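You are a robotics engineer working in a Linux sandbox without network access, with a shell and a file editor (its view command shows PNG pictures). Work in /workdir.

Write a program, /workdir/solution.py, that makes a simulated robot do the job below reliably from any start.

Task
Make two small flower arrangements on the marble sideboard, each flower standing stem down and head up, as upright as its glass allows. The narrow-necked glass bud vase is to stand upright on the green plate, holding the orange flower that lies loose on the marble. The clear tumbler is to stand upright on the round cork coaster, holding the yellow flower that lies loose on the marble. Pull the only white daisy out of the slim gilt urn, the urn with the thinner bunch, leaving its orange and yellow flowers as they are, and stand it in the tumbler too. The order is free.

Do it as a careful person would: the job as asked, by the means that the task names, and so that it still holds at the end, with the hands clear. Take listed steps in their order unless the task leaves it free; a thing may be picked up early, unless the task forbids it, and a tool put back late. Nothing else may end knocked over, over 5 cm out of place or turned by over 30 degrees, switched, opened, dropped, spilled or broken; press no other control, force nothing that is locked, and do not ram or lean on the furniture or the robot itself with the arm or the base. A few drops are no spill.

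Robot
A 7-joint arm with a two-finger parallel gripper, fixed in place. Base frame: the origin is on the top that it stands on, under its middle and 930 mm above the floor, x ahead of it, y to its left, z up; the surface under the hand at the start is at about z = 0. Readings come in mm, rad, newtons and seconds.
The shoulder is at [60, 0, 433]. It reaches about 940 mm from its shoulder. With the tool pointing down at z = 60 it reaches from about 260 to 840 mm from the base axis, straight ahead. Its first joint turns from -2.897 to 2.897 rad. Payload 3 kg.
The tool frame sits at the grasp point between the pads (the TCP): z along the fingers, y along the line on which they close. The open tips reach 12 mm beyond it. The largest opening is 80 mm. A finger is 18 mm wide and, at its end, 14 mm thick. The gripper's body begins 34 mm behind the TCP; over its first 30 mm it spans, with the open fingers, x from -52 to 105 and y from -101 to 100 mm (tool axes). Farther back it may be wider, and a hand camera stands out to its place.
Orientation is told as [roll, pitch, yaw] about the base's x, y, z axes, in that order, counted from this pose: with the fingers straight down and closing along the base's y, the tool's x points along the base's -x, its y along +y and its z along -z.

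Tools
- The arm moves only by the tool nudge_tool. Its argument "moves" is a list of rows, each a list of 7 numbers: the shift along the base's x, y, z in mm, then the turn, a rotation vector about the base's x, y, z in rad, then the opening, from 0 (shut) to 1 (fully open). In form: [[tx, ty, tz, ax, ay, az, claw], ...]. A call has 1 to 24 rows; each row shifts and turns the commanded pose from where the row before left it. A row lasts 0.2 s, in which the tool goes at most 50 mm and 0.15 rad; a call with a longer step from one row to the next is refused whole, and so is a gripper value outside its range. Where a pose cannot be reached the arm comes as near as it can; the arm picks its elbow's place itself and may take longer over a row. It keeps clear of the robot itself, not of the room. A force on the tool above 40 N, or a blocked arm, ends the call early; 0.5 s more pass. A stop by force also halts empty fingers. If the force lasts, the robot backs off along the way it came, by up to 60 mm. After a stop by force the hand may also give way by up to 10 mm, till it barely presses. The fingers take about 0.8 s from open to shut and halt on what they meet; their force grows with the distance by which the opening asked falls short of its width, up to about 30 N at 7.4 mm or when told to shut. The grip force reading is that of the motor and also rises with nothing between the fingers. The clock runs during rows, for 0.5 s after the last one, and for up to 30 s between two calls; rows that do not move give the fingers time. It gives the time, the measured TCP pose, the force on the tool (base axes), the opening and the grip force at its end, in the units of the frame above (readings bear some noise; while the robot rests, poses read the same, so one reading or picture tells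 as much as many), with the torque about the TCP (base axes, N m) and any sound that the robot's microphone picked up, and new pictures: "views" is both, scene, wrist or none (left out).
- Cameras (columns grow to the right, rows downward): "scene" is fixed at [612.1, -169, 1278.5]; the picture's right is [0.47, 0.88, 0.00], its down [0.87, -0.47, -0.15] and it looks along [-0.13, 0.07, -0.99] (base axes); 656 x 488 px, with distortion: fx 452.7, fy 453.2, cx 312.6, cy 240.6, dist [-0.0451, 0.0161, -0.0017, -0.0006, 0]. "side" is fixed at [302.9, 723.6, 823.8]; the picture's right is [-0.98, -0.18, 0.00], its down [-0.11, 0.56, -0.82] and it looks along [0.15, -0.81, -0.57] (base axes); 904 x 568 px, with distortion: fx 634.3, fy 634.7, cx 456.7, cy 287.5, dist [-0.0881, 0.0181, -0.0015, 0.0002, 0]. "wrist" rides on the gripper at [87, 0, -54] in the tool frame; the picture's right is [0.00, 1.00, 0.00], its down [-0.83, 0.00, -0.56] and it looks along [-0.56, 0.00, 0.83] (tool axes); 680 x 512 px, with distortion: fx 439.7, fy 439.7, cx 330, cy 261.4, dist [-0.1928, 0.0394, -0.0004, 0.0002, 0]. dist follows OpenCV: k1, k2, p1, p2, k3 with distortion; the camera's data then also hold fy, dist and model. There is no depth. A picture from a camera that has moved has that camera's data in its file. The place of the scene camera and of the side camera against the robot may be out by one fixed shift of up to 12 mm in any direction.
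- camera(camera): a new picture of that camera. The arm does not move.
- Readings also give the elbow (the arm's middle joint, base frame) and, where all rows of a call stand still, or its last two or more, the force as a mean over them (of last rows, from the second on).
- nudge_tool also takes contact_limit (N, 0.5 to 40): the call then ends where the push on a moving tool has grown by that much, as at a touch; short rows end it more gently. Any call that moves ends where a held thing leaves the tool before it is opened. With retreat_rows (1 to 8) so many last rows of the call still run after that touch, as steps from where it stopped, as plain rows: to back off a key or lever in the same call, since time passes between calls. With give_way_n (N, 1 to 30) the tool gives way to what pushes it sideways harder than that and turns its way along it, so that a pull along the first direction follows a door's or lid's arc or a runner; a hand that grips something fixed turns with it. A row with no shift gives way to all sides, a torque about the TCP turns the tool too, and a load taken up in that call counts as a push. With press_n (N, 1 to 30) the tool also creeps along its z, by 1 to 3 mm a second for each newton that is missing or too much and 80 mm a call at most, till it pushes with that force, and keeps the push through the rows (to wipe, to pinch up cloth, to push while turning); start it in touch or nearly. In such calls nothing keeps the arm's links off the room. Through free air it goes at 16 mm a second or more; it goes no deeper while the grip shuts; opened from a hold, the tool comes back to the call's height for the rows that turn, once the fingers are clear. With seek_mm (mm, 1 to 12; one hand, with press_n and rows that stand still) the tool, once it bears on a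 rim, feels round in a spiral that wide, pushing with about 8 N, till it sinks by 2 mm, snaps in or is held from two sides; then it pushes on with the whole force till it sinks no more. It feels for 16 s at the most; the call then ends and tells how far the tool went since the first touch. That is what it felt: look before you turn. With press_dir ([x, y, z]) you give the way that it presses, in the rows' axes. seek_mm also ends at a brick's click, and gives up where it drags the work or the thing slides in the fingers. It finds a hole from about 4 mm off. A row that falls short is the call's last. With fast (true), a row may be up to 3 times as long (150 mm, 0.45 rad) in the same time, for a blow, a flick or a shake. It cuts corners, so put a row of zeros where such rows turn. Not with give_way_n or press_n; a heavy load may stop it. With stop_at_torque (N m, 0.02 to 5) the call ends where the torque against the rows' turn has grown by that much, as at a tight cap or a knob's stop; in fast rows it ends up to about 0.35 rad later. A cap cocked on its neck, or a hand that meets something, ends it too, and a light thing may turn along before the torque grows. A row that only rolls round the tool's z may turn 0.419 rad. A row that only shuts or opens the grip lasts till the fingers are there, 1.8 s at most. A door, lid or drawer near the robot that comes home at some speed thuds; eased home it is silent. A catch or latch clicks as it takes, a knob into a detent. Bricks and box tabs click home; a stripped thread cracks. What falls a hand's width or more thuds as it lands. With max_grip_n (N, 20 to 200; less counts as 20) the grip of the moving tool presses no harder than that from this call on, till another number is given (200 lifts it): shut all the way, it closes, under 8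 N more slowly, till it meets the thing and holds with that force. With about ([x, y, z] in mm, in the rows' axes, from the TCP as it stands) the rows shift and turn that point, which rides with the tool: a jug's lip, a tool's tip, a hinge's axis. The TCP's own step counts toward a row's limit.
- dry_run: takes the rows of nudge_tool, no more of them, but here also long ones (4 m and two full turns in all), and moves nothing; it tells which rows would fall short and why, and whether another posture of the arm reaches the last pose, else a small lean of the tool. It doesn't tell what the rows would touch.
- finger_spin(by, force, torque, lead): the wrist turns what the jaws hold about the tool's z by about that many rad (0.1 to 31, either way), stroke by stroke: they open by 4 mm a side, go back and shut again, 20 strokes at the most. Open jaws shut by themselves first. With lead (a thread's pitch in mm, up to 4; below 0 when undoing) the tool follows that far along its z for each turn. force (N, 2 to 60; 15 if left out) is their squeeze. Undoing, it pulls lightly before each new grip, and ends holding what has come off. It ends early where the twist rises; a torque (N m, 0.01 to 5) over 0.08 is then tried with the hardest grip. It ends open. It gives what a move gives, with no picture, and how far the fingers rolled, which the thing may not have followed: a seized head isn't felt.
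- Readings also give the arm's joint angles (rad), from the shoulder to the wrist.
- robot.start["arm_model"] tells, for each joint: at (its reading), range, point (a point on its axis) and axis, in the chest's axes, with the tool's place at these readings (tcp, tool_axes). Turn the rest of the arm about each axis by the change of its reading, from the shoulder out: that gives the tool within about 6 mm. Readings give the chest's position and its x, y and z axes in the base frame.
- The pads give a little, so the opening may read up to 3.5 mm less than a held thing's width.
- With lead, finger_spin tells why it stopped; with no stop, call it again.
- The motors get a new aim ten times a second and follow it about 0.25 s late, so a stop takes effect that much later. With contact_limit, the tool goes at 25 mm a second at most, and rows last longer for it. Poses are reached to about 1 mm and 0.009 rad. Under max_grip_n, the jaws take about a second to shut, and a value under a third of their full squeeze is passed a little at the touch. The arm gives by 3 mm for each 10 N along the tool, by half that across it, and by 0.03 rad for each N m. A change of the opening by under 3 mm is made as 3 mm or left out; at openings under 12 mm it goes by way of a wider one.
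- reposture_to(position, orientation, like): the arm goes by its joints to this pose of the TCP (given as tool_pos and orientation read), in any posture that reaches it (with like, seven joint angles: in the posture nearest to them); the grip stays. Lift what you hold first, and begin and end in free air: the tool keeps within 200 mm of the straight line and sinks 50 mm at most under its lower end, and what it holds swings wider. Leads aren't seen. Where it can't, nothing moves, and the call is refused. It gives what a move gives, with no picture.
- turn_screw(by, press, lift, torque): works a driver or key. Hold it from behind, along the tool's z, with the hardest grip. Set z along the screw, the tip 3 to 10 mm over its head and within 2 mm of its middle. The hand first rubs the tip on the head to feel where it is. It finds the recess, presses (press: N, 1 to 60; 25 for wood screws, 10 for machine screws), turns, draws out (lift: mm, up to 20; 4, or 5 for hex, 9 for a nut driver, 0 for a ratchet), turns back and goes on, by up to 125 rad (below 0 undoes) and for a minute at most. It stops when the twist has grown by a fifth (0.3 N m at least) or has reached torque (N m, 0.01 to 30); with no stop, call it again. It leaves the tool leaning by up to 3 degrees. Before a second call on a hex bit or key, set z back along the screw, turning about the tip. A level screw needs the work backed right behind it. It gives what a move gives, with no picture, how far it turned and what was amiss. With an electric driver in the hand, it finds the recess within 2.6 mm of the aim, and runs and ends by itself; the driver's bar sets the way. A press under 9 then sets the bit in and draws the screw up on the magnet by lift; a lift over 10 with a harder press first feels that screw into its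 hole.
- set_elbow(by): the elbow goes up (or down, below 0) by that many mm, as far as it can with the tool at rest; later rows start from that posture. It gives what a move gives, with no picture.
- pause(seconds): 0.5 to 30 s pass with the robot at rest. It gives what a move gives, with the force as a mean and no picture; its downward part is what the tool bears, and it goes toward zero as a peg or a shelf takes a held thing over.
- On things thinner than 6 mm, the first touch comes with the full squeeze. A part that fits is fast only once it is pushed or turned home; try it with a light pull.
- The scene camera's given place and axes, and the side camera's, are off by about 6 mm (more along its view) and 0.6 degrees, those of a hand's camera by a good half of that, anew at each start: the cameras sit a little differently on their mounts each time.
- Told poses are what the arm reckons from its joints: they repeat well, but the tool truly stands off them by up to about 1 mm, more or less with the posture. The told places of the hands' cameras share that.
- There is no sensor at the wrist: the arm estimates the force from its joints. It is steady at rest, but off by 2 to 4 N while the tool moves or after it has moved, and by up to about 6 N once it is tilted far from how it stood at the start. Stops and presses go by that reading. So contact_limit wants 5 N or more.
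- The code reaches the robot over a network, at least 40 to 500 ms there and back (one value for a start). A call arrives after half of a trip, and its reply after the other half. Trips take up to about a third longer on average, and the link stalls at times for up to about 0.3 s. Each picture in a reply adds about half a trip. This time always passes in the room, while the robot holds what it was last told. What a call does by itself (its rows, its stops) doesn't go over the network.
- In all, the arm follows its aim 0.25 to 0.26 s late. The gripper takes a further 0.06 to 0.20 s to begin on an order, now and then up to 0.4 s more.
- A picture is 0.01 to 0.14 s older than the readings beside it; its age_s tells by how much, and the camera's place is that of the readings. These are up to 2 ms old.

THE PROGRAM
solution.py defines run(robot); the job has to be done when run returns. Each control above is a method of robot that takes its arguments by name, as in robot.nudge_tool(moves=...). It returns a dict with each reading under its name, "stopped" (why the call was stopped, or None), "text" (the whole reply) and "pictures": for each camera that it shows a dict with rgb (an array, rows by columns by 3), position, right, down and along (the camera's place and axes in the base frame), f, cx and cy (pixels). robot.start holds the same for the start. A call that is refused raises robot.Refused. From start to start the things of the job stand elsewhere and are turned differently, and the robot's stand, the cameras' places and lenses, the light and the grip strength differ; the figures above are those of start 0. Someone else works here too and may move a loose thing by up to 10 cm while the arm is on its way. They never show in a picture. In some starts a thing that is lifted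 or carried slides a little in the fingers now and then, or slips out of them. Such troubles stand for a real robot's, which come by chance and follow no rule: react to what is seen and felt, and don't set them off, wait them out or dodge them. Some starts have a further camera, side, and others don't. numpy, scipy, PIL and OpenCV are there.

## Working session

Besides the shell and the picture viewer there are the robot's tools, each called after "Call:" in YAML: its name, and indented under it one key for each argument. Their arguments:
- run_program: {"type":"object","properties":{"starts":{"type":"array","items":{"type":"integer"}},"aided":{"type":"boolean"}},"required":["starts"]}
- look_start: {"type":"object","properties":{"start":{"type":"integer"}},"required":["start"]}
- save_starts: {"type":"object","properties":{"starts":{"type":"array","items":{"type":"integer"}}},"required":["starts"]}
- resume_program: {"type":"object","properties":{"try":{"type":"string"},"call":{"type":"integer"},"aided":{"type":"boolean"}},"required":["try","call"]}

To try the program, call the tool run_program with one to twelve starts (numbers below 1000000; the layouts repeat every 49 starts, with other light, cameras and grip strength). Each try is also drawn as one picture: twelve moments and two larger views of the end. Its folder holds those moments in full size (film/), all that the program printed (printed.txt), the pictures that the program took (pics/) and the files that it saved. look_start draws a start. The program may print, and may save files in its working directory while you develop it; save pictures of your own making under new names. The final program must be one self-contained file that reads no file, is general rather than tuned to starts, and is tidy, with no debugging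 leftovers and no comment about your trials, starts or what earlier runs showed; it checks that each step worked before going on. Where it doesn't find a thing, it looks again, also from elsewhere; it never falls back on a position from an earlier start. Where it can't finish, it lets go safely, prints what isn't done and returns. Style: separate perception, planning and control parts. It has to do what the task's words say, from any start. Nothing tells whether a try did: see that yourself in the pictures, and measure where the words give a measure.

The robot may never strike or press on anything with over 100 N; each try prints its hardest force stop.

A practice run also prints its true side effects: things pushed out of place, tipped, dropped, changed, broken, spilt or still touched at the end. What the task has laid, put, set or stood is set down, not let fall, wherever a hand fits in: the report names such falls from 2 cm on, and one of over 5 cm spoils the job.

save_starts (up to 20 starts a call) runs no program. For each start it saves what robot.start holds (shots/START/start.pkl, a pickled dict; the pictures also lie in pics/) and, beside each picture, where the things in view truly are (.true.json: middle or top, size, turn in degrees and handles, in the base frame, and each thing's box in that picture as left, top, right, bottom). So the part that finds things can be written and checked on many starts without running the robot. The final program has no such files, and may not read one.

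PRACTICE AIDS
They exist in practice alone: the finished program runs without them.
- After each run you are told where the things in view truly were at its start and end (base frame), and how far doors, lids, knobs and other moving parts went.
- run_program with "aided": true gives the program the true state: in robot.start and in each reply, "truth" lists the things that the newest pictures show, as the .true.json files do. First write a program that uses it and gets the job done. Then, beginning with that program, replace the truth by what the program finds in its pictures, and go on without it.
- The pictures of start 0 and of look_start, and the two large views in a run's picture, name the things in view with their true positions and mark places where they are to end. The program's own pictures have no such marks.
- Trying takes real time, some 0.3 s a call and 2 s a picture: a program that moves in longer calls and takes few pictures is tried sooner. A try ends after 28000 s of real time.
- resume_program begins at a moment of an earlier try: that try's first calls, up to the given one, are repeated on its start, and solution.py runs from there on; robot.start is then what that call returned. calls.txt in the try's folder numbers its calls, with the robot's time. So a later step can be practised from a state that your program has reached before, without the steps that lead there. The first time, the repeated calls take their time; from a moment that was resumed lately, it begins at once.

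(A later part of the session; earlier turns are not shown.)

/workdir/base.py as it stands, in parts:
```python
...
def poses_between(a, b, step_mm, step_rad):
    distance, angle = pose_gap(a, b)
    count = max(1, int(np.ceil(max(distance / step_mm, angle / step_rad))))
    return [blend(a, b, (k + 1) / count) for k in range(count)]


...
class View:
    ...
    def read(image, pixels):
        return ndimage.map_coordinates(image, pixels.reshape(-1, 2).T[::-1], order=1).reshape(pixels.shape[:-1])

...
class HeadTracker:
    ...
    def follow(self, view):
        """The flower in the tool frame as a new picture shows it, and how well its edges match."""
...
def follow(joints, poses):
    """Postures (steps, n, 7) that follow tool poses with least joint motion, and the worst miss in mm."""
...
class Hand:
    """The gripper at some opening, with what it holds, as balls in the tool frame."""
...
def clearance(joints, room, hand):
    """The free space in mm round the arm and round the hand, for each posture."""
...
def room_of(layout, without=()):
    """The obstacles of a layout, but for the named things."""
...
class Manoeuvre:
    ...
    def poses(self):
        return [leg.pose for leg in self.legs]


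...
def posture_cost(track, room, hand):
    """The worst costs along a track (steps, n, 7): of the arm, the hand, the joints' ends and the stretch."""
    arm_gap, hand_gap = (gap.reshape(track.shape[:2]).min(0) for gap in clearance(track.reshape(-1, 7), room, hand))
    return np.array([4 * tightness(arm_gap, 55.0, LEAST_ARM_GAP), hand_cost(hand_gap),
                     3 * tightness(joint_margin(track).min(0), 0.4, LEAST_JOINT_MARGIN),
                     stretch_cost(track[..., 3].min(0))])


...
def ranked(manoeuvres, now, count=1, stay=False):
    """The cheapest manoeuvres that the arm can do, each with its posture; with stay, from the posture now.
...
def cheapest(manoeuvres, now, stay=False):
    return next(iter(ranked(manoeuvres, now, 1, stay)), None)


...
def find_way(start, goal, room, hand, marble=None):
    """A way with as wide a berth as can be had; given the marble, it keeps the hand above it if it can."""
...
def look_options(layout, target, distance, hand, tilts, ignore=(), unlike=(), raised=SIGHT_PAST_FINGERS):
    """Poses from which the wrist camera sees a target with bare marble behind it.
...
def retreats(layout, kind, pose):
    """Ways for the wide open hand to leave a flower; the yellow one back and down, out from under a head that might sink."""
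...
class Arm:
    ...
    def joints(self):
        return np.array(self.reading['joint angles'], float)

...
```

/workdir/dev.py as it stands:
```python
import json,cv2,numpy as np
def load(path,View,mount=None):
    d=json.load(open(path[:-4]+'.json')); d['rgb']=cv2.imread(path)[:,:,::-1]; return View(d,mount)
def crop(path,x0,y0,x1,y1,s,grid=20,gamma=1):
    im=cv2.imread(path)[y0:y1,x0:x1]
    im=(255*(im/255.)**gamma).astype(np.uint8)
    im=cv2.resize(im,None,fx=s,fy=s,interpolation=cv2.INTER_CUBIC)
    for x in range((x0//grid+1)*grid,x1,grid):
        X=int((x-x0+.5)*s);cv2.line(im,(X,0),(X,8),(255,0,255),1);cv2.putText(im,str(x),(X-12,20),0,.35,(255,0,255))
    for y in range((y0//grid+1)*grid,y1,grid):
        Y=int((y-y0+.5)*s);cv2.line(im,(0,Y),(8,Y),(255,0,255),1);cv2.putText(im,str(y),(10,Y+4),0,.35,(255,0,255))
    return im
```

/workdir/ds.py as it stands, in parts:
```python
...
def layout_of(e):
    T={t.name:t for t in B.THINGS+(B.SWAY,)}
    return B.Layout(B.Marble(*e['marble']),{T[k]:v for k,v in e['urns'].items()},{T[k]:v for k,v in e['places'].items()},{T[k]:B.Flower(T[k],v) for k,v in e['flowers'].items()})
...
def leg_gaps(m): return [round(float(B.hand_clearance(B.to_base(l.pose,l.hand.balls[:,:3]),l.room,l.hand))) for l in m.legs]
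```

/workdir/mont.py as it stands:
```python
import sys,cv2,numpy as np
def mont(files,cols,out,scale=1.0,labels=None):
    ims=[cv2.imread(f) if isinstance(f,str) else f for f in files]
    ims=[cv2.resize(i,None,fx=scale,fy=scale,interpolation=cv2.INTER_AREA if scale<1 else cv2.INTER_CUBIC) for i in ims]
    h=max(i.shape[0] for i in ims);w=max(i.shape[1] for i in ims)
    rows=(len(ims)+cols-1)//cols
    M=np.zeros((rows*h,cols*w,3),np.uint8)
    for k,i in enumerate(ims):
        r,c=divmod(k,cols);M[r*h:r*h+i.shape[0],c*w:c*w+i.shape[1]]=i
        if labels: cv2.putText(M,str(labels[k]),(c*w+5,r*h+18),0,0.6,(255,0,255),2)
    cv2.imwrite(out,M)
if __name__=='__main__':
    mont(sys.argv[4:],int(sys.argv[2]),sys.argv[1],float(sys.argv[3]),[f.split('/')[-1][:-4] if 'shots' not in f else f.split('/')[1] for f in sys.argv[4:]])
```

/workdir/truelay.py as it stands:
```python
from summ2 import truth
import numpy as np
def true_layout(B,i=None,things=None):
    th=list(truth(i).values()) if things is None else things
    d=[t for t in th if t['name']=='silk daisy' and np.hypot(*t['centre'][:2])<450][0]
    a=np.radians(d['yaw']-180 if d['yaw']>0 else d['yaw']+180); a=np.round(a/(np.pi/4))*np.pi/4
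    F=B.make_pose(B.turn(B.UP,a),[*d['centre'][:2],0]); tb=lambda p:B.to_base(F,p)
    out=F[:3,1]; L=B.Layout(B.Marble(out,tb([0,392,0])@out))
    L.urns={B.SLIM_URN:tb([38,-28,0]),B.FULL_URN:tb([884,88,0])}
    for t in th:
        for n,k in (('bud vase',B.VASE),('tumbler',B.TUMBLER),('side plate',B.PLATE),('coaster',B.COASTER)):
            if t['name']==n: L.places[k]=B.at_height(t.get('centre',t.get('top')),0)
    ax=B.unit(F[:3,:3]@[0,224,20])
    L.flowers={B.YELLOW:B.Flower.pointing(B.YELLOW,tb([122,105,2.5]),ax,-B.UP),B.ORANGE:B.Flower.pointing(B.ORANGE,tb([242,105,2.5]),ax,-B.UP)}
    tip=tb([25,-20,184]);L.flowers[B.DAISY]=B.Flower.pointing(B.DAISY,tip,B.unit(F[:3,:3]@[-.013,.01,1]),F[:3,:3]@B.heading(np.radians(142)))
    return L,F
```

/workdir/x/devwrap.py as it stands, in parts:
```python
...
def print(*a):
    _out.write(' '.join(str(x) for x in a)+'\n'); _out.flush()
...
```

```bash
cd /workdir && cat x/devwrap.py ds.py lg.py steps.sh; ./steps.sh runs/034_start3; tail -30 runs/034_start3/dev.txt | cut -c1-220
```

```text
# ---- development logging ----
import pickle, sys, time, traceback
np.set_printoptions(precision=1,suppress=True,linewidth=220)
_out=open('dev.txt','w'); _log=[]; _true={}; _J=[None]
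def print(*a):
    _out.write(' '.join(str(x) for x in a)+'\n'); _out.flush()
def _t(): return _J[0].arm.reading['time_s']
def _truth(r):
    t=r.get('truth') if hasattr(r,'get') else None
    return [] if t is None else t['things'] if isinstance(t,dict) else t
_KEEP=('bud vase','tumbler','side plate','coaster','silk daisy','spare silk marigold')
_pic=Arm.picture
def _picture(self,camera):
    p=_pic(self,camera); f=sys._getframe(2); names=[]
    while f and f.f_code.co_name not in('_attempt','run'): names.append(f.f_code.co_name); f=f.f_back
    names=[n for n in names if n not in('attempt','wrapped')]
    if _J[0] is None: _J[0]=sys._getframe(1).f_locals['self']
    j=_J[0]; th=[t for t in _truth(self.reading) if t['name'] in _KEEP]
    _log.append(dict(label=f'{len(_log)} '+'<'.join(names[:2]),camera=camera,pose=self.pose,opening=self.opening,joints=self.joints,things=th,t=_t(),
        held=j.layout.held and j.layout.held.name,flower=None if j.flower is None else j.flower.frame,mount=j.observer.mount.error.copy(),
        marble=j.layout.marble and (j.layout.marble.outward,j.layout.marble.front),urns={k.name:v for k,v in j.layout.urns.items()},places={k.name:v for k,v in j.layout.places.items()},flowers={k.name:v.frame for k,v in j.layout.flowers.items()}))
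    print(f'   [{_log[-1]["label"]}] t {_t():.0f} open {self.opening}')
    for t in th:
        if t['name'] in _KEEP[:4] and ('centre' in t or t['name'] in _KEEP[2:4]):
            c=np.array(t.get('centre',t.get('top')),float); old=_true.get(t['name']); _true[t['name']]=c
            if j.layout.held and j.layout.held.name==t['name']: print('      true in hand',to_local(self.pose,c),'tilt',t.get('tilt'))
            elif old is not None and level_gap(old,c)>2.5: print('      CHANGED',t['name'],old,'->',c,t.get('tilt'))
    return p
Arm.picture=_picture
def _wrap(cls,name,show):
    f=getattr(cls,name)
    def wrapped(self,*a,**k):
        r=f(self,*a,**k); show(self,r,*a,**k); return r
    setattr(cls,name,wrapped)
_N={VASE:'bud vase',TUMBLER:'tumbler',PLATE:'side plate',COASTER:'coaster'}
def _deg(f): return round(np.degrees(angle_between(f.axis,UP)),1)
def _near(p):
    th=[t for t in _log[-1]['things'] if 'silk' in t['name'] and 'centre' in t]
    if not th: return ''
    t=min(th,key=lambda t:norm(t['centre']-p)); return f"true tilt {t.get('tilt')} off {p-t['centre']}"
_wrap(Observer,'spot',lambda s,r,thing,view,reach=0: print('      spot',thing.name,r,s.layout.places[thing],'err',(s.layout.places[thing]-_true[_N[thing]])[:2] if _N[thing] in _true else ''))
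_wrap(Observer,'lies_still',lambda s,r,*a: print('      lies_still',r))
_wrap(Observer,'shows_flower',lambda s,r,*a: print('      shows_flower',r))
_wrap(FlowerSearch,'best',lambda s,r,*a: print('      match',s.kind.name,s.holder and s.holder.name,len(s.views),f'{r[1]:.2f} {r[2]:.2f}',*(() if r[0] is None else ('tilt',_deg(r[0]),'tip',r[0].tip-(s.layout.floor_of(s.holder)[0] if s.holder else 0),_near(r[0].at(114.5)) if r[2]>.2 else ''))))
_wrap(HeadTracker,'follow',lambda s,r,*a: print('      track',s.slide*[1,1,57.3,57.3,100],f'{r[1]:.2f} tilt',_deg(r[0].moved(_J[0].arm.pose)),_near(r[0].moved(_J[0].arm.pose).at(114.5))))
_wrap(Arm,'touch',lambda s,r,*a: print('      touch',r,'short',round(norm(a[0][:3,3]-s.pose[:3,3]),1),s.reading['stopped'],s.reading['ft_force']))
_wrap(Looker,'begin',lambda s,r,m,what: (m.cost>2.5 or np.abs(s.arm.joints-m.joints).max()>.15) and print('      begin',what,f'cost {m.cost:.1f} posture off {np.abs(s.arm.joints-m.joints).max():.2f}'))
_att=Job.attempt
def _attempt(self,method,thing):
    print(f'{method.__name__} {getattr(thing,"name","")} t {_t():.0f} cpu {time.process_time():.0f} mount {self.observer.mount.error*[1,1,1,57,57,57]}')
    _att(self,method,thing)
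Job.attempt=_attempt
def run(robot):
    j=Job(robot)
    try: j.run()
    except Exception: print(traceback.format_exc())
    finally: print('END t',_t()); pickle.dump(_log,open('log.pkl','wb'))
import base as B, numpy as np, cv2, glob, pickle, time, lg
from dev import load
from truelay import true_layout
np.set_printoptions(precision=1,suppress=True,linewidth=220)
def shot_view(i,cam='scene'):
    s=pickle.load(open(f'shots/{i}/start.pkl','rb')); v=B.View(s['pictures'][cam]); return v.without(B.robot_outline(np.array(s['joint angles']),80))
def view(e,mount=None):
    v=load(e['file'],B.View,(mount or B.Mount()) if e['camera']=='wrist' else None)
    if 'joints' in e: q=e['joints']
    else:
        P=B.postures(e['pose']); q=P[np.argmin(np.abs(P[:,2])+0.3*np.abs(P[:,4]))]
    return v.without(B.robot_outline(q,e['opening']))
RUNS=['runs/017_start%d'%i for i in range(1,7)]+['runs/016_start1','runs/016_start2']
def num(r): return int(r.split('start')[1])
SURV=[r for r in sorted(glob.glob('runs/018_start*'),key=num)]+RUNS[:6]
def survey_views(r,mount=None):
    log=lg.read(r); seen={}
    for e in log:
        if e['label'][:5] in('looko','scene') and e['label'] not in seen: seen[e['label']]=e
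    return [view(e,mount) for e in seen.values()]
def true_mount(r):
    m=B.Mount(); m.error=pickle.load(open('mounts.pkl','rb'))[r]; m.pose=m.correction(m.error); return m
def show(v,gain=170,gamma=1.0):
    return (255*np.clip(v.rgb*gain/255,0,1)**gamma).astype(np.uint8)[:,:,::-1].copy()
def dots(im,v,pts,col=(255,0,255),s=1,off=(0,0)):
    for p in v.project(np.atleast_2d(pts)): cv2.circle(im,tuple(((p-off+.5)*s).astype(int)),1,col,-1)
def zoom(v,centre,half,size=460,gamma=1.0):
    c=v.project(centre); h=int(half/v.mm_per_pixel(centre)); im=show(v,gamma=gamma); off=c.astype(int)-h
    im=cv2.copyMakeBorder(im,900,900,900,900,0)[off[1]+900:off[1]+900+2*h,off[0]+900:off[0]+900+2*h]; s=size/(2*h)
    return cv2.resize(im,(size,size),interpolation=cv2.INTER_CUBIC),dict(s=s,off=off)
def layout_of(e):
    T={t.name:t for t in B.THINGS+(B.SWAY,)}
    return B.Layout(B.Marble(*e['marble']),{T[k]:v for k,v in e['urns'].items()},{T[k]:v for k,v in e['places'].items()},{T[k]:B.Flower(T[k],v) for k,v in e['flowers'].items()})
def obs(e):
    o=B.Observer(); o.layout=layout_of(e); o.mount.error=e['mount']; o.mount.pose=o.mount.correction(e['mount']); return o
def leg_gaps(m): return [round(float(B.hand_clearance(B.to_base(l.pose,l.hand.balls[:,:3]),l.room,l.hand))) for l in m.legs]
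import pickle,glob,json,numpy as np,cv2,os
def read(run):
    """log entries of a run with their picture files"""
    log=pickle.load(open(f'{run}/log.pkl','rb'))
    files=[f for f in sorted(glob.glob(f'{run}/pics/*.png'),key=lambda f:int(os.path.basename(f).split('_')[0])) if not os.path.basename(f).startswith('000')]
    assert len(files)>=len(log),(run,len(files),len(log))
    for e,f in zip(log,files):
        e['file']=f; assert e['camera'] in f
    return log
def pick(run,*labels):
    L=read(run); return [e for l in labels for e in L if e['label']==l]
if __name__=='__main__':
    import sys
    from mont import mont
    out,cols,scale=sys.argv[1],int(sys.argv[2]),float(sys.argv[3]); runs=[a for a in sys.argv[4:] if a.startswith('runs/')]; labels=[a for a in sys.argv[4:] if not a.startswith('runs/')]
    es=[e for r in runs for e in pick(r,*labels)]
    mont([e['file'] for e in es],cols,out,scale,[e['file'].split('/')[1][4:]+' '+e['label'] for e in es])
#!/bin/sh
for r in "$@"; do echo "== ${r#runs/}"; grep -E "^[a-zA-Z]" $r/dev.txt | sed -e 's/ cpu.*//' -e 's/ flower//; s/white //; s/Setback/SB/; s/ t \([0-9]\)/ \1/' | cut -c1-70 | tr '\n' ';'; echo; done
== 034_start3
search  1;pick_glass bud vase 16;place_glass bud vase 48;pick_glass tumbler 65;place_glass tumbler 94;inspect tumbler 108;pick_flower daisy 119;insert_flower daisy 153;inspect tumbler 207;SB: no way was found to a place to look from.;inspect tumbler 207;SB: no way was found to a place to look from.;inspect bud vase 207;pick_flower orange 220;insert_flower orange 241;inspect bud vase 286;go_to_lookout  295;Not done: the daisy does not stand upright in the tumbler; the yellow ;END 301.6;
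      shows_flower True
      match orange flower None 2 0.88 0.82 tilt 84.8 tip [ 379.9 -130.5    2.5] true tilt 85 off [-0.2 -0.5 -0.2]
   [42 pick_flower] t 238 open 1.3
insert_flower orange flower t 241 cpu 21 mount [ 3.9 -2.1 -3.9 -0.1 -0.  -0.1]
   [43 follow_flower<approach_glass] t 242 open 1.3
      track [-0.   0.  -0.2 -0.   0.3] 0.60 tilt 85.0 true tilt 85 off [-0.2 -0.7 -0.6]
   [44 look<locate] t 252 open 1.3
      spot bud vase True [702.8  34.1   6. ] err [-0.2  0.1]
   [45 follow_flower<approach_glass] t 253 open 1.3
      track [ 0.1 -0.1 -0.4  0.   3.3] 0.45 tilt 80.9 true tilt 81 off [-0.3 -0.8 -0.1]
   [46 follow_flower<approach_glass] t 262 open 1.3
      track [-0.1 -0.  -0.6  0.   2.5] 0.38 tilt 0.4 true tilt 0 off [-0.1 -0.3  0.1]
   [47 follow_flower<steer] t 272 open 1.3
      track [-0.1  0.  -0.7  0.   3.7] 0.39 tilt 0.2 true tilt 0 off [-0.2  0.4 -0.4]
   [48 follow_flower<steer] t 274 open 1.3
      track [-0.1 -0.  -0.7  0.   3.8] 0.39 tilt 0.2 true tilt 0 off [-0.5  0.3 -0.1]
      touch True short 13.1 stopped in row 8: the force on the tool changed by as much as was asked; the commanded pose now lies on the row's line, as far along as the tool got [-2.1, 0.8, -1.1]
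   [49 follow_flower<seat_flower] t 279 open 1.3
      track [-0.  -0.  -0.7  0.   3. ] 0.38 tilt 0.3 true tilt 0 off [ 0.1  0.  -0.3]
inspect bud vase t 286 cpu 26 mount [ 3.9 -2.1 -4.  -0.1 -0.  -0.1]
   [50 look<locate] t 290 open 80.1
      spot bud vase True [703.3  34.5   6. ] err [0.3 0.5]
   [51 look<locate] t 295 open 80.1
      spot bud vase True [702.8  34.8   6. ] err [-0.2  0.8]
      spot green plate True [704.4  35.1  -0. ] err [0.4 0.1]
      spot green plate True [704.   35.1  -0. ] err [-0.   0.1]
      match orange flower bud vase 2 0.85 0.98 tilt 2.2 tip [ 0.9 -1.3  0. ] true tilt 2 off [-0.8  1.  -0.6]
go_to_lookout  t 295 cpu 27 mount [ 3.9 -2.1 -4.  -0.1 -0.  -0.1]
Not done: the white daisy does not stand upright in the tumbler; the yellow flower does not stand upright in the tumbler.
END t 301.6
```

```bash
cd /workdir && grep -n -A45 "^insert_flower white" runs/034_start3/dev.txt | cut -c1-200; cat > t19.py <<'E'
from ds import *
L=lg.read('runs/034_start3')
e=[e for e in L if e['t']>207][0]
lay=layout_of(e); print(e['label'],lay.places,lay.urns,lay.flowers[B.DAISY].head, lay.marble)
prev=[e for e in L if e['t']<207][-1]
print(prev['pose'], prev['joints'])
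E
python3 t19.py
```

```text
65:insert_flower white daisy t 153 cpu 11 mount [ 3.7 -1.9 -3.2 -0.1 -0.  -0.1]
66-   [23 follow_flower<approach_glass] t 154 open 2.2
67-      track [0. 0. 0. 0. 0.] 0.15 tilt 1.3 true tilt 1 off [ 21.4 -20.7 -19.6]
68-   [24 look<locate] t 160 open 2.2
69-      spot tumbler True [ 473.8 -234.     6. ] err [-0.2 -0. ]
70-   [25 follow_flower<approach_glass] t 161 open 2.2
71-      track [0. 0. 0. 0. 0.] 0.14 tilt 54.3 true tilt 54 off [30.5 12.8 10.6]
72-   [26 follow_flower<approach_glass] t 168 open 2.2
73-      track [ 1.7  0.2  1.7  0.2 -0.6] 0.13 tilt 37.4 true tilt 39 off [-20.8  23.9  -0.2]
74-   [27 follow_flower<steer] t 170 open 2.2
75-      track [ 1.2  0.2  1.   0.1 -0.4] 0.13 tilt 39.7 true tilt 40 off [-22.5  24.1   1.7]
76-   [28 follow_flower<steer] t 172 open 2.2
77-      track [-0.9 -0.1 -0.4 -0.1  1.1] 0.13 tilt 40.4 true tilt 40 off [-25.7  26.2   2.5]
78-   [29 follow_flower<steer] t 175 open 2.2
79-      track [-0.8 -0.  -0.6 -0.2  0.4] 0.14 tilt 39.1 true tilt 38 off [-26.   27.5   2.2]
80-   [30 follow_flower<steer] t 181 open 2.2
81-      track [-2.2 -0.2 -1.7 -0.4  1.5] 0.14 tilt 40.1 true tilt 38 off [-28.2  29.    3.9]
82-   [31 follow_flower<steer] t 184 open 2.2
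83-      track [ 0.9 -0.1 -0.2 -0.2 -2.9] 0.13 tilt 37.6 true tilt 37 off [-24.4  25.7   0.8]
84-   [32 follow_flower<steer] t 186 open 2.2
85-      track [-0.8  0.  -0.6 -0.3  0.6] 0.15 tilt 39.0 true tilt 38 off [-26.   26.7   2.2]
86-   [33 follow_flower<steer] t 188 open 2.2
87-      track [ 0.9  0.   1.8  0.1 -0.9] 0.14 tilt 36.8 true tilt 38 off [-22.2  24.3  -0.5]
88-   [34 follow_flower<steer] t 191 open 2.2
89-      track [-3.3  0.1 -2.1 -0.4  3.5] 0.15 tilt 42.8 true tilt 40 off [-29.5  29.    5. ]
90-   [35 follow_flower<steer] t 194 open 2.2
91-      CHANGED tumbler [ 473. -233.   52.] -> [ 475. -235.   53.] 2
92-      track [-0.6  0.3 -0.1 -0.2  0.6] 0.14 tilt 37.3 true tilt 37 off [-24.6  26.6   0. ]
93-   [36 follow_flower<steer] t 196 open 2.2
94-      track [ 1.1  0.1  1.8  0.1 -2.1] 0.14 tilt 36.7 true tilt 38 off [-21.9  24.   -1.4]
95-   [37 follow_flower<seat_flower] t 201 open 2.2
96-      CHANGED tumbler [ 474. -234.   52.] -> [ 471. -231.   52.] 0
97-      track [-2.5 -0.1 -1.8 -0.4  2.2] 0.15 tilt 42.7 true tilt 41 off [-28.4  29.1   5.4]
98-inspect tumbler t 207 cpu 19 mount [ 3.8 -2.  -3.4 -0.1 -0.  -0.1]
99-Setback: no way was found to a place to look from.
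100-inspect tumbler t 207 cpu 19 mount [ 3.8 -2.  -3.4 -0.1 -0.  -0.1]
101-Setback: no way was found to a place to look from.
102-inspect bud vase t 207 cpu 19 mount [ 3.8 -2.  -3.4 -0.1 -0.  -0.1]
103-   [38 look<locate] t 213 open 79.6
104-      spot bud vase True [702.7  34.4   6. ] err [-0.3  0.4]
105-   [39 look<locate] t 220 open 79.6
106-      spot bud vase True [702.8  34.3   6. ] err [-0.2  0.3]
107-      spot green plate True [703.6  34.6   0. ] err [-0.4 -0.4]
108-      spot green plate True [703.8  34.7   0. ] err [-0.2 -0.3]
109-pick_flower orange flower t 220 cpu 20 mount [ 3.9 -2.1 -3.9 -0.1 -0.  -0.1]
110-   [40 look<study] t 224 open 32.1
38 look<locate {Round(name='green plate', radius=99.2, height=19.5, floor=6.0, rings=((0, 96, 0, 4, 3), (75, 97, 0, 17, 3))): array([703.7,  34.3,   0. ]), Round(name='cork coaster', radius=50.3, height=3.0, floor=6.0, rings=((0, 48, 0, 4, 2),)): array([ 473.9, -234.5,    0. ]), Round(name='bud vase', radius=11.0, height=149.7, floor=12.0, rings=((0, 15, 0, 68, 20), (0, 0, 60, 138, 14))): array([702.9,  34.4,   6. ]), Round(name='tumbler', radius=38.8, height=91.2, floor=12.0, rings=((0, 38, 0, 90, 3),)): array([ 473.8, -234. ,    6. ]), Round(name='room that a flower may fall into', radius=0.0, height=0.0, floor=0.0, rings=((0, 150, 130, 240, 45),)): array([ 473.8, -234. ,    6. ])} {Urn(name='slim urn', looks=((100, 128, 360, 1.0), (72, 92, 235, 0.8), (142, 165, 350, -0.8), (0, 55, 250, -1.0)), rings=((0, 72, 0, 100, 5), (0, 70, 120, 240, 30), (0, 108, 290, 300, 36), (116, 116, 330, 366, 31))): array([ 164.5, -264.7,    0. ]), Urn(name='full urn', looks=((120, 155, 340, 1.0), (0, 45, 5, 0.7), (190, 220, 340, -0.9), (75, 105, 0, -0.4)), rings=((0, 72, 0, 100, 5), (0, 80, 130, 240, 35), (0, 0, 330, 330, 182))): array([1004.3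, -143.2,    0. ])} [ 582.9 -342.8  197.5] Marble(outward=array([-0.,  1.,  0.]), front=np.float64(155.0))
[[   0.7   -0.7    0.2  558.4]
 [  -0.7   -0.7   -0.  -319.1]
 [   0.1   -0.1   -1.   175. ]
 [   0.     0.     0.     1. ]] [-0.6  0.5  0.1  2.2  0.1  0.3 -3.1]
```

```bash
cd /workdir && ls runs/034_start3 runs/034_start3/film; cat runs/034_start3/calls.txt | sed -n '95,125p' | cut -c1-200
```

```text
runs/034_start3:
calls.txt
dev.txt
film
film.png
log.pkl
pics
printed.txt
solution.py

runs/034_start3/film:
00_0s.png
01_13s.png
02_40s.png
03_60s.png
04_80s.png
05_99s.png
06_125s.png
07_150s.png
08_180s.png
09_213s.png
10_268s.png
11_302s.png
95 171.4 s nudge_tool
96 172.2 s nudge_tool
97 173.7 s nudge_tool
98 174.6 s nudge_tool
99 180.3 s nudge_tool
100 181.2 s nudge_tool
101 182.8 s nudge_tool
102 183.6 s nudge_tool
103 185.1 s nudge_tool
104 186.0 s nudge_tool
105 187.7 s nudge_tool
106 188.5 s nudge_tool
107 190.3 s nudge_tool
108 191.1 s nudge_tool
109 193.2 s nudge_tool
110 194.0 s nudge_tool
111 195.5 s nudge_tool
112 196.4 s nudge_tool
113 199.8 s nudge_tool
114 200.6 s nudge_tool
115 202.9 s nudge_tool
116 207.1 s nudge_tool
117 209.0 s reposture_to
118 211.0 s reposture_to
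119 212.6 s nudge_tool
120 215.7 s reposture_to
121 218.7 s reposture_to
122 219.5 s nudge_tool
123 221.6 s nudge_tool
124 223.4 s reposture_to
125 224.3 s nudge_tool
```

```bash
cd /workdir && cat > t19.py <<'E'
from ds import *
L=lg.read('runs/034_start3')
e=[e for e in L if e['t']>207][0]
lay=layout_of(e)
prev=[e for e in L if e['t']<207][-1]
ret=B.cheapest(B.retreats(lay,B.DAISY,prev['pose']),prev['joints'],stay=True); q=ret.last_joints
print(ret.cost,q,ret.poses[-1][:3,3])
g=B.TUMBLER; hand=B.Hand()
opts=B.look_options(lay,lay.places[g]+B.UP*150,380.,hand,B.ASLANT,[g,B.SWAY,B.DAISY])
R=B.ranked(opts,q,8)
room=B.room_of(lay)
print(B.clearance(q[None],room,hand))
for m in R:
    t=time.time(); w=B.find_way(q,m.joints,room,hand)
    print(round(m.cost,2),m.poses[0][:3,3],m.joints,B.clearance(m.joints[None],room,hand),w and len(w),round(time.time()-t,1))
E
python3 t19.py; python3 - <<'E'
import sys; sys.path.insert(0,'/workdir')
import os; os.chdir('/workdir')
from mont import mont
import lg
L=lg.read('runs/034_start3')
es=[L[i] for i in (22,25,26,29,30,33,34,37)]
mont([e['file'] for e in es],4,'/tmp/a.png',0.6,[e['label'] for e in es])
E
```

```text
Traceback (most recent call last):
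  File "/workdir/t19.py", line 6, in <module>
    ret=B.cheapest(B.retreats(lay,B.DAISY,prev['pose']),prev['joints'],stay=True); q=ret.last_joints
                                                                                     ^^^^^^^^^^^^^^^
AttributeError: 'NoneType' object has no attribute 'last_joints'
```

View /tmp/a.png

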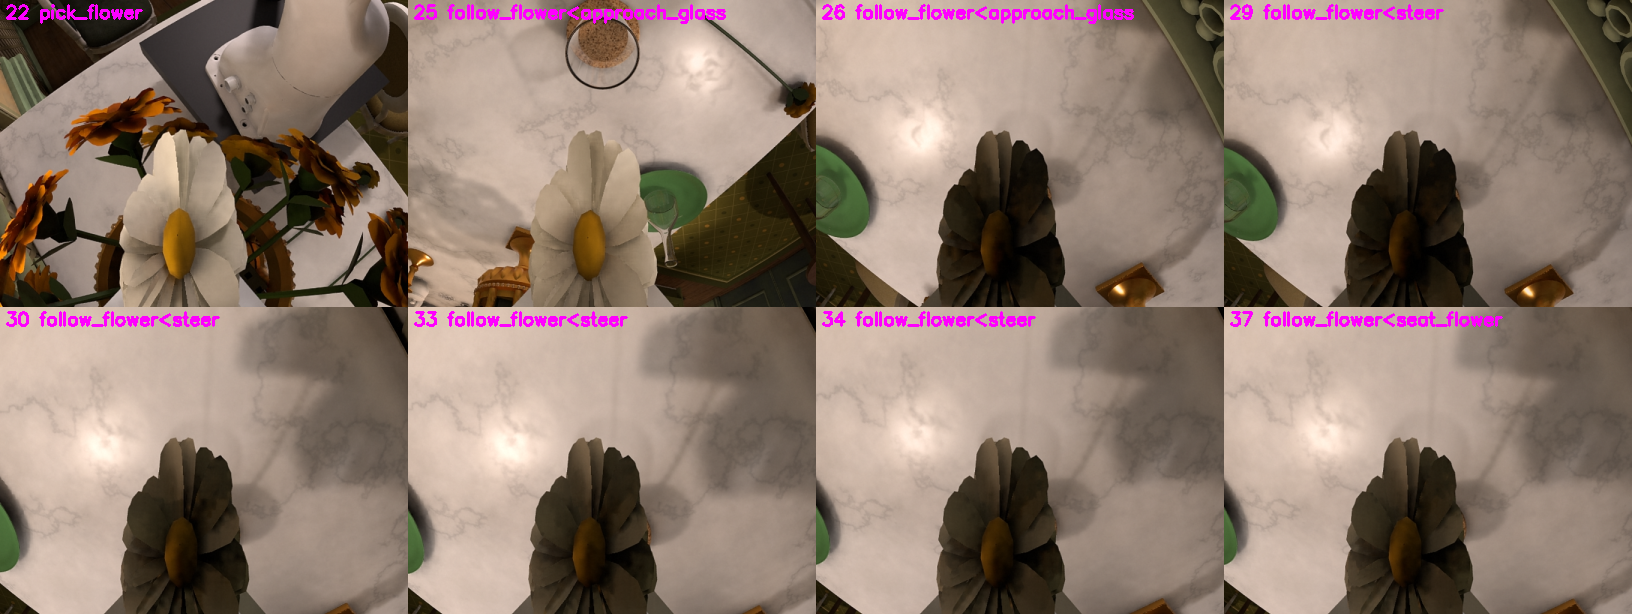

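```bash
cd /workdir && cat src/30_arm* | head -112; cat > t19.py <<'E'
from ds import *
np.set_printoptions(precision=2)
L=lg.read('runs/034_start3')
e=[e for e in L if e['t']>207][0]
lay=layout_of(e); lay.places.pop(B.SWAY)
prev=[e for e in L if e['t']<207][-1]; q=prev['joints']
print(q,B.JOINT_LOW,B.JOINT_HIGH)
for m in B.retreats(lay,B.DAISY,prev['pose']):
    print(leg_gaps(m)); qq=q[None]
    print(B.posture_cost(qq[None],m.legs[0].room,m.legs[0].hand).ravel())
    for a,b in zip(m.legs,m.legs[1:]):
        tr,miss=B.follow(qq,B.poses_between(a.pose,b.pose,25.,.15)); qq=tr[-1]
        print('  ',B.posture_cost(tr,b.room,b.hand).ravel(),miss,qq)
for e in L[26:38]: print(e['joints'])
E
python3 t19.py
```

```text
# =============================================================================
# Planning: the arm's kinematics
# =============================================================================

SHOULDER = np.array([60.0, 0.0, 433.0])
UPPER_ARM, ELBOW_OFFSET, FOREARM, WRIST_OFFSET, HAND_LENGTH = 316.0, 82.5, 384.0, 88.0, 207.0
JOINT_LOW = np.array([-2.862, -1.727, -2.862, 0.105, -2.862, -0.575, -3.647])
JOINT_HIGH = np.array([2.862, 1.727, 2.862, 3.036, 2.862, 3.124, 2.076])
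QUARTER = np.array([[1.0, 0, 0], [0, 0, -1], [0, 1, 0]])
LINK_TWIST = [np.eye(3), QUARTER.T, QUARTER, QUARTER, QUARTER.T, QUARTER, QUARTER]
LINK_SHIFT = np.array([SHOULDER, [0, 0, 0], [0, -UPPER_ARM, 0], [ELBOW_OFFSET, 0, 0],
                       [-ELBOW_OFFSET, FOREARM, 0], [0, 0, 0], [WRIST_OFFSET, -HAND_LENGTH, 0]])
JOINT_SIGN = np.array([1, 1, 1, -1, 1, -1, 1.0])
JOINT_ZERO = np.array([0, 0, 0, 0, 0, np.pi, np.pi])


def about_z(angles):
    out = np.zeros(np.shape(angles) + (3, 3))
    out[..., 0, 0] = out[..., 1, 1] = np.cos(angles)
    out[..., 1, 0] = np.sin(angles)
    out[..., 0, 1] = -out[..., 1, 0]
    out[..., 2, 2] = 1
    return out


def link_frames(joints):
    """Axes (n, 7, 3, 3) and origins (n, 7, 3) of the links; the last link is the tool."""
    spins = about_z(np.atleast_2d(joints) * JOINT_SIGN + JOINT_ZERO)
    axes, origins = np.empty_like(spins), np.empty(spins.shape[:3])
    frame, origin = np.eye(3), np.zeros(3)
    for k in range(7):
        origin = origin + frame @ LINK_SHIFT[k]
        frame = frame @ LINK_TWIST[k] @ spins[:, k]
        axes[:, k], origins[:, k] = frame, origin
    return axes, origins


def tool_pose(joints):
    axes, origins = link_frames(joints)
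    return make_pose(axes[0, 6], origins[0, 6])


def joint_margin(joints):
    return np.minimum(joints - JOINT_LOW, JOINT_HIGH - joints).min(axis=-1)


def elbow_angle(span):
    """The fourth joint's angle that puts the wrist so far from the shoulder, and whether there is one."""
    upper, fore = np.hypot(UPPER_ARM, ELBOW_OFFSET), np.hypot(FOREARM, ELBOW_OFFSET)
    cos_bend = (span ** 2 - upper ** 2 - fore ** 2) / (2 * upper * fore)
    straight = np.arctan2(ELBOW_OFFSET, UPPER_ARM) + np.arctan2(ELBOW_OFFSET, FOREARM)
    return straight + np.arccos(np.clip(cos_bend, -1, 1)), np.abs(cos_bend) < 1


def greatest_bend(pose):
    """The fourth joint's greatest angle at a tool pose: the less, the more stretched the arm."""
    x, y, z = to_local(pose, SHOULDER)
    return float(elbow_angle(np.hypot(np.hypot(x, y) - WRIST_OFFSET, z + HAND_LENGTH))[0])


def postures(pose, margin=0.1, step=0.12):
    """Joint angles (n, 7) that reach a tool pose, sampled over the last joint's range."""
    q7 = np.tile(np.arange(JOINT_LOW[6] + margin, JOINT_HIGH[6] - margin, step), 2)
    branch = np.repeat([1.0, -1.0], len(q7) // 2)
    frame6 = pose[:3, :3] @ about_z(-q7 - np.pi) @ QUARTER.T
    back = SHOULDER - (pose[:3, 3] - frame6 @ LINK_SHIFT[6])
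    q4, within_reach = elbow_angle(np.linalg.norm(back, axis=1))
    vx = UPPER_ARM * np.sin(q4) + ELBOW_OFFSET * (1 - np.cos(q4))
    vy = -UPPER_ARM * np.cos(q4) - ELBOW_OFFSET * np.sin(q4) - FOREARM
    local = np.einsum('nij,ni->nj', frame6, back)
    sin5 = local[:, 2] / vx
    q5 = np.arctan2(sin5, branch * np.sqrt(np.maximum(1 - sin5 ** 2, 0)))
    spin6 = np.arctan2(vy, vx * np.cos(q5)) - np.arctan2(local[:, 1], local[:, 0])
    q6 = wrap(np.pi - spin6 - 1.3) + 1.3
    frame3 = frame6 @ about_z(-spin6) @ QUARTER.T @ about_z(-q5) @ QUARTER @ about_z(q4) @ QUARTER.T
    q1 = np.arctan2(frame3[:, 1, 2], frame3[:, 0, 2])
    q2 = np.arccos(np.clip(frame3[:, 2, 2], -1, 1))
    q3 = np.arctan2(frame3[:, 2, 1], -frame3[:, 2, 0])
    exists = within_reach & (np.abs(sin5) < 1)
    forward = np.column_stack([q1, q2, q3, q4, q5, q6, q7])[exists]
    backward = np.column_stack([wrap(q1 + np.pi), -q2, wrap(q3 + np.pi), q4, q5, q6, q7])[exists]
    found = np.vstack([forward, backward])
    return found[joint_margin(found) > margin]


def jacobians(axes, origins):
    """How the tool moves (in m) and turns for each joint: (n, 6, 7)."""
    spin = axes[:, :, :, 2] * JOINT_SIGN[:, None]
    move = np.cross(spin, origins[:, 6:7] - origins) / 1000
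    return np.concatenate([move, spin], axis=2).transpose(0, 2, 1)


def follow(joints, poses):
    """Postures (steps, n, 7) that follow tool poses with least joint motion, and the worst miss in mm."""
    joints = np.atleast_2d(joints).copy()
    track, worst = [], np.zeros(len(joints))
    for pose in poses:
        for attempt in range(4):
            axes, origins = link_frames(joints)
            twist = 0.5 * np.cross(axes[:, 6].transpose(0, 2, 1), pose[:3, :3].T).sum(1)
            error = np.hstack([(pose[:3, 3] - origins[:, 6]) / 1000, twist])
            miss = np.linalg.norm(error * [1000, 1000, 1000, 200, 200, 200], axis=1)
            if attempt == 3 or miss.max() < 0.3:
                break
            jac = jacobians(axes, origins)
            gain = np.linalg.solve(jac @ jac.transpose(0, 2, 1) + 2e-4 * np.eye(6), error[:, :, None])
            joints = joints + np.clip((jac.transpose(0, 2, 1) @ gain)[:, :, 0], -0.3, 0.3)
        worst = np.maximum(worst, miss)
        track.append(joints)
    return np.array(track), worst


[-0.63  0.5   0.06  2.16  0.08  0.32 -3.07] [-2.86 -1.73 -2.86  0.1  -2.86 -0.57 -3.65] [2.86 1.73 2.86 3.04 2.86 3.12 2.08]
[72, 75, 75]
[0. 0. 0. 0.]
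   [0. 0. 0. 0.] [0.] [[-0.64  0.31  0.06  2.23  0.08  0.45 -3.07]]
   [0. 0. 0. 0.] [0.] [[-0.64  0.08  0.06  2.15  0.07  0.75 -3.05]]
[72, 75, 75]
[0. 0. 0. 0.]
   [0. 0. 0. 0.] [0.] [[-0.64  0.31  0.06  2.23  0.08  0.45 -3.07]]
   [0. 0. 0. 0.] [0.] [[-0.64  0.14  0.06  2.19  0.08  0.66 -3.05]]
[72, 75, 75]
[0. 0. 0. 0.]
   [0. 0. 0. 0.] [0.] [[-0.64  0.31  0.06  2.23  0.08  0.45 -3.07]]
   [0. 0. 0. 0.] [0.] [[-0.64  0.21  0.06  2.21  0.08  0.56 -3.06]]
[-0.63  0.34  0.05  2.1   0.07  0.52 -3.05]
[-0.64  0.34  0.05  2.09  0.07  0.56 -3.06]
[-0.64  0.34  0.06  2.1   0.07  0.54 -3.06]
[-0.63  0.34  0.05  2.11  0.06  0.5  -3.04]
[-0.61  0.48  0.04  2.17  0.09  0.29 -3.07]
[-0.61  0.48  0.04  2.18  0.09  0.26 -3.06]
[-0.61  0.48  0.04  2.18  0.09  0.29 -3.06]
[-0.61  0.5   0.04  2.19  0.09  0.27 -3.06]
[-0.62  0.5   0.05  2.16  0.08  0.33 -3.07]
[-0.62  0.5   0.05  2.19  0.09  0.23 -3.07]
[-0.63  0.5   0.06  2.18  0.09  0.26 -3.07]
[-0.63  0.5   0.06  2.16  0.08  0.32 -3.07]
```

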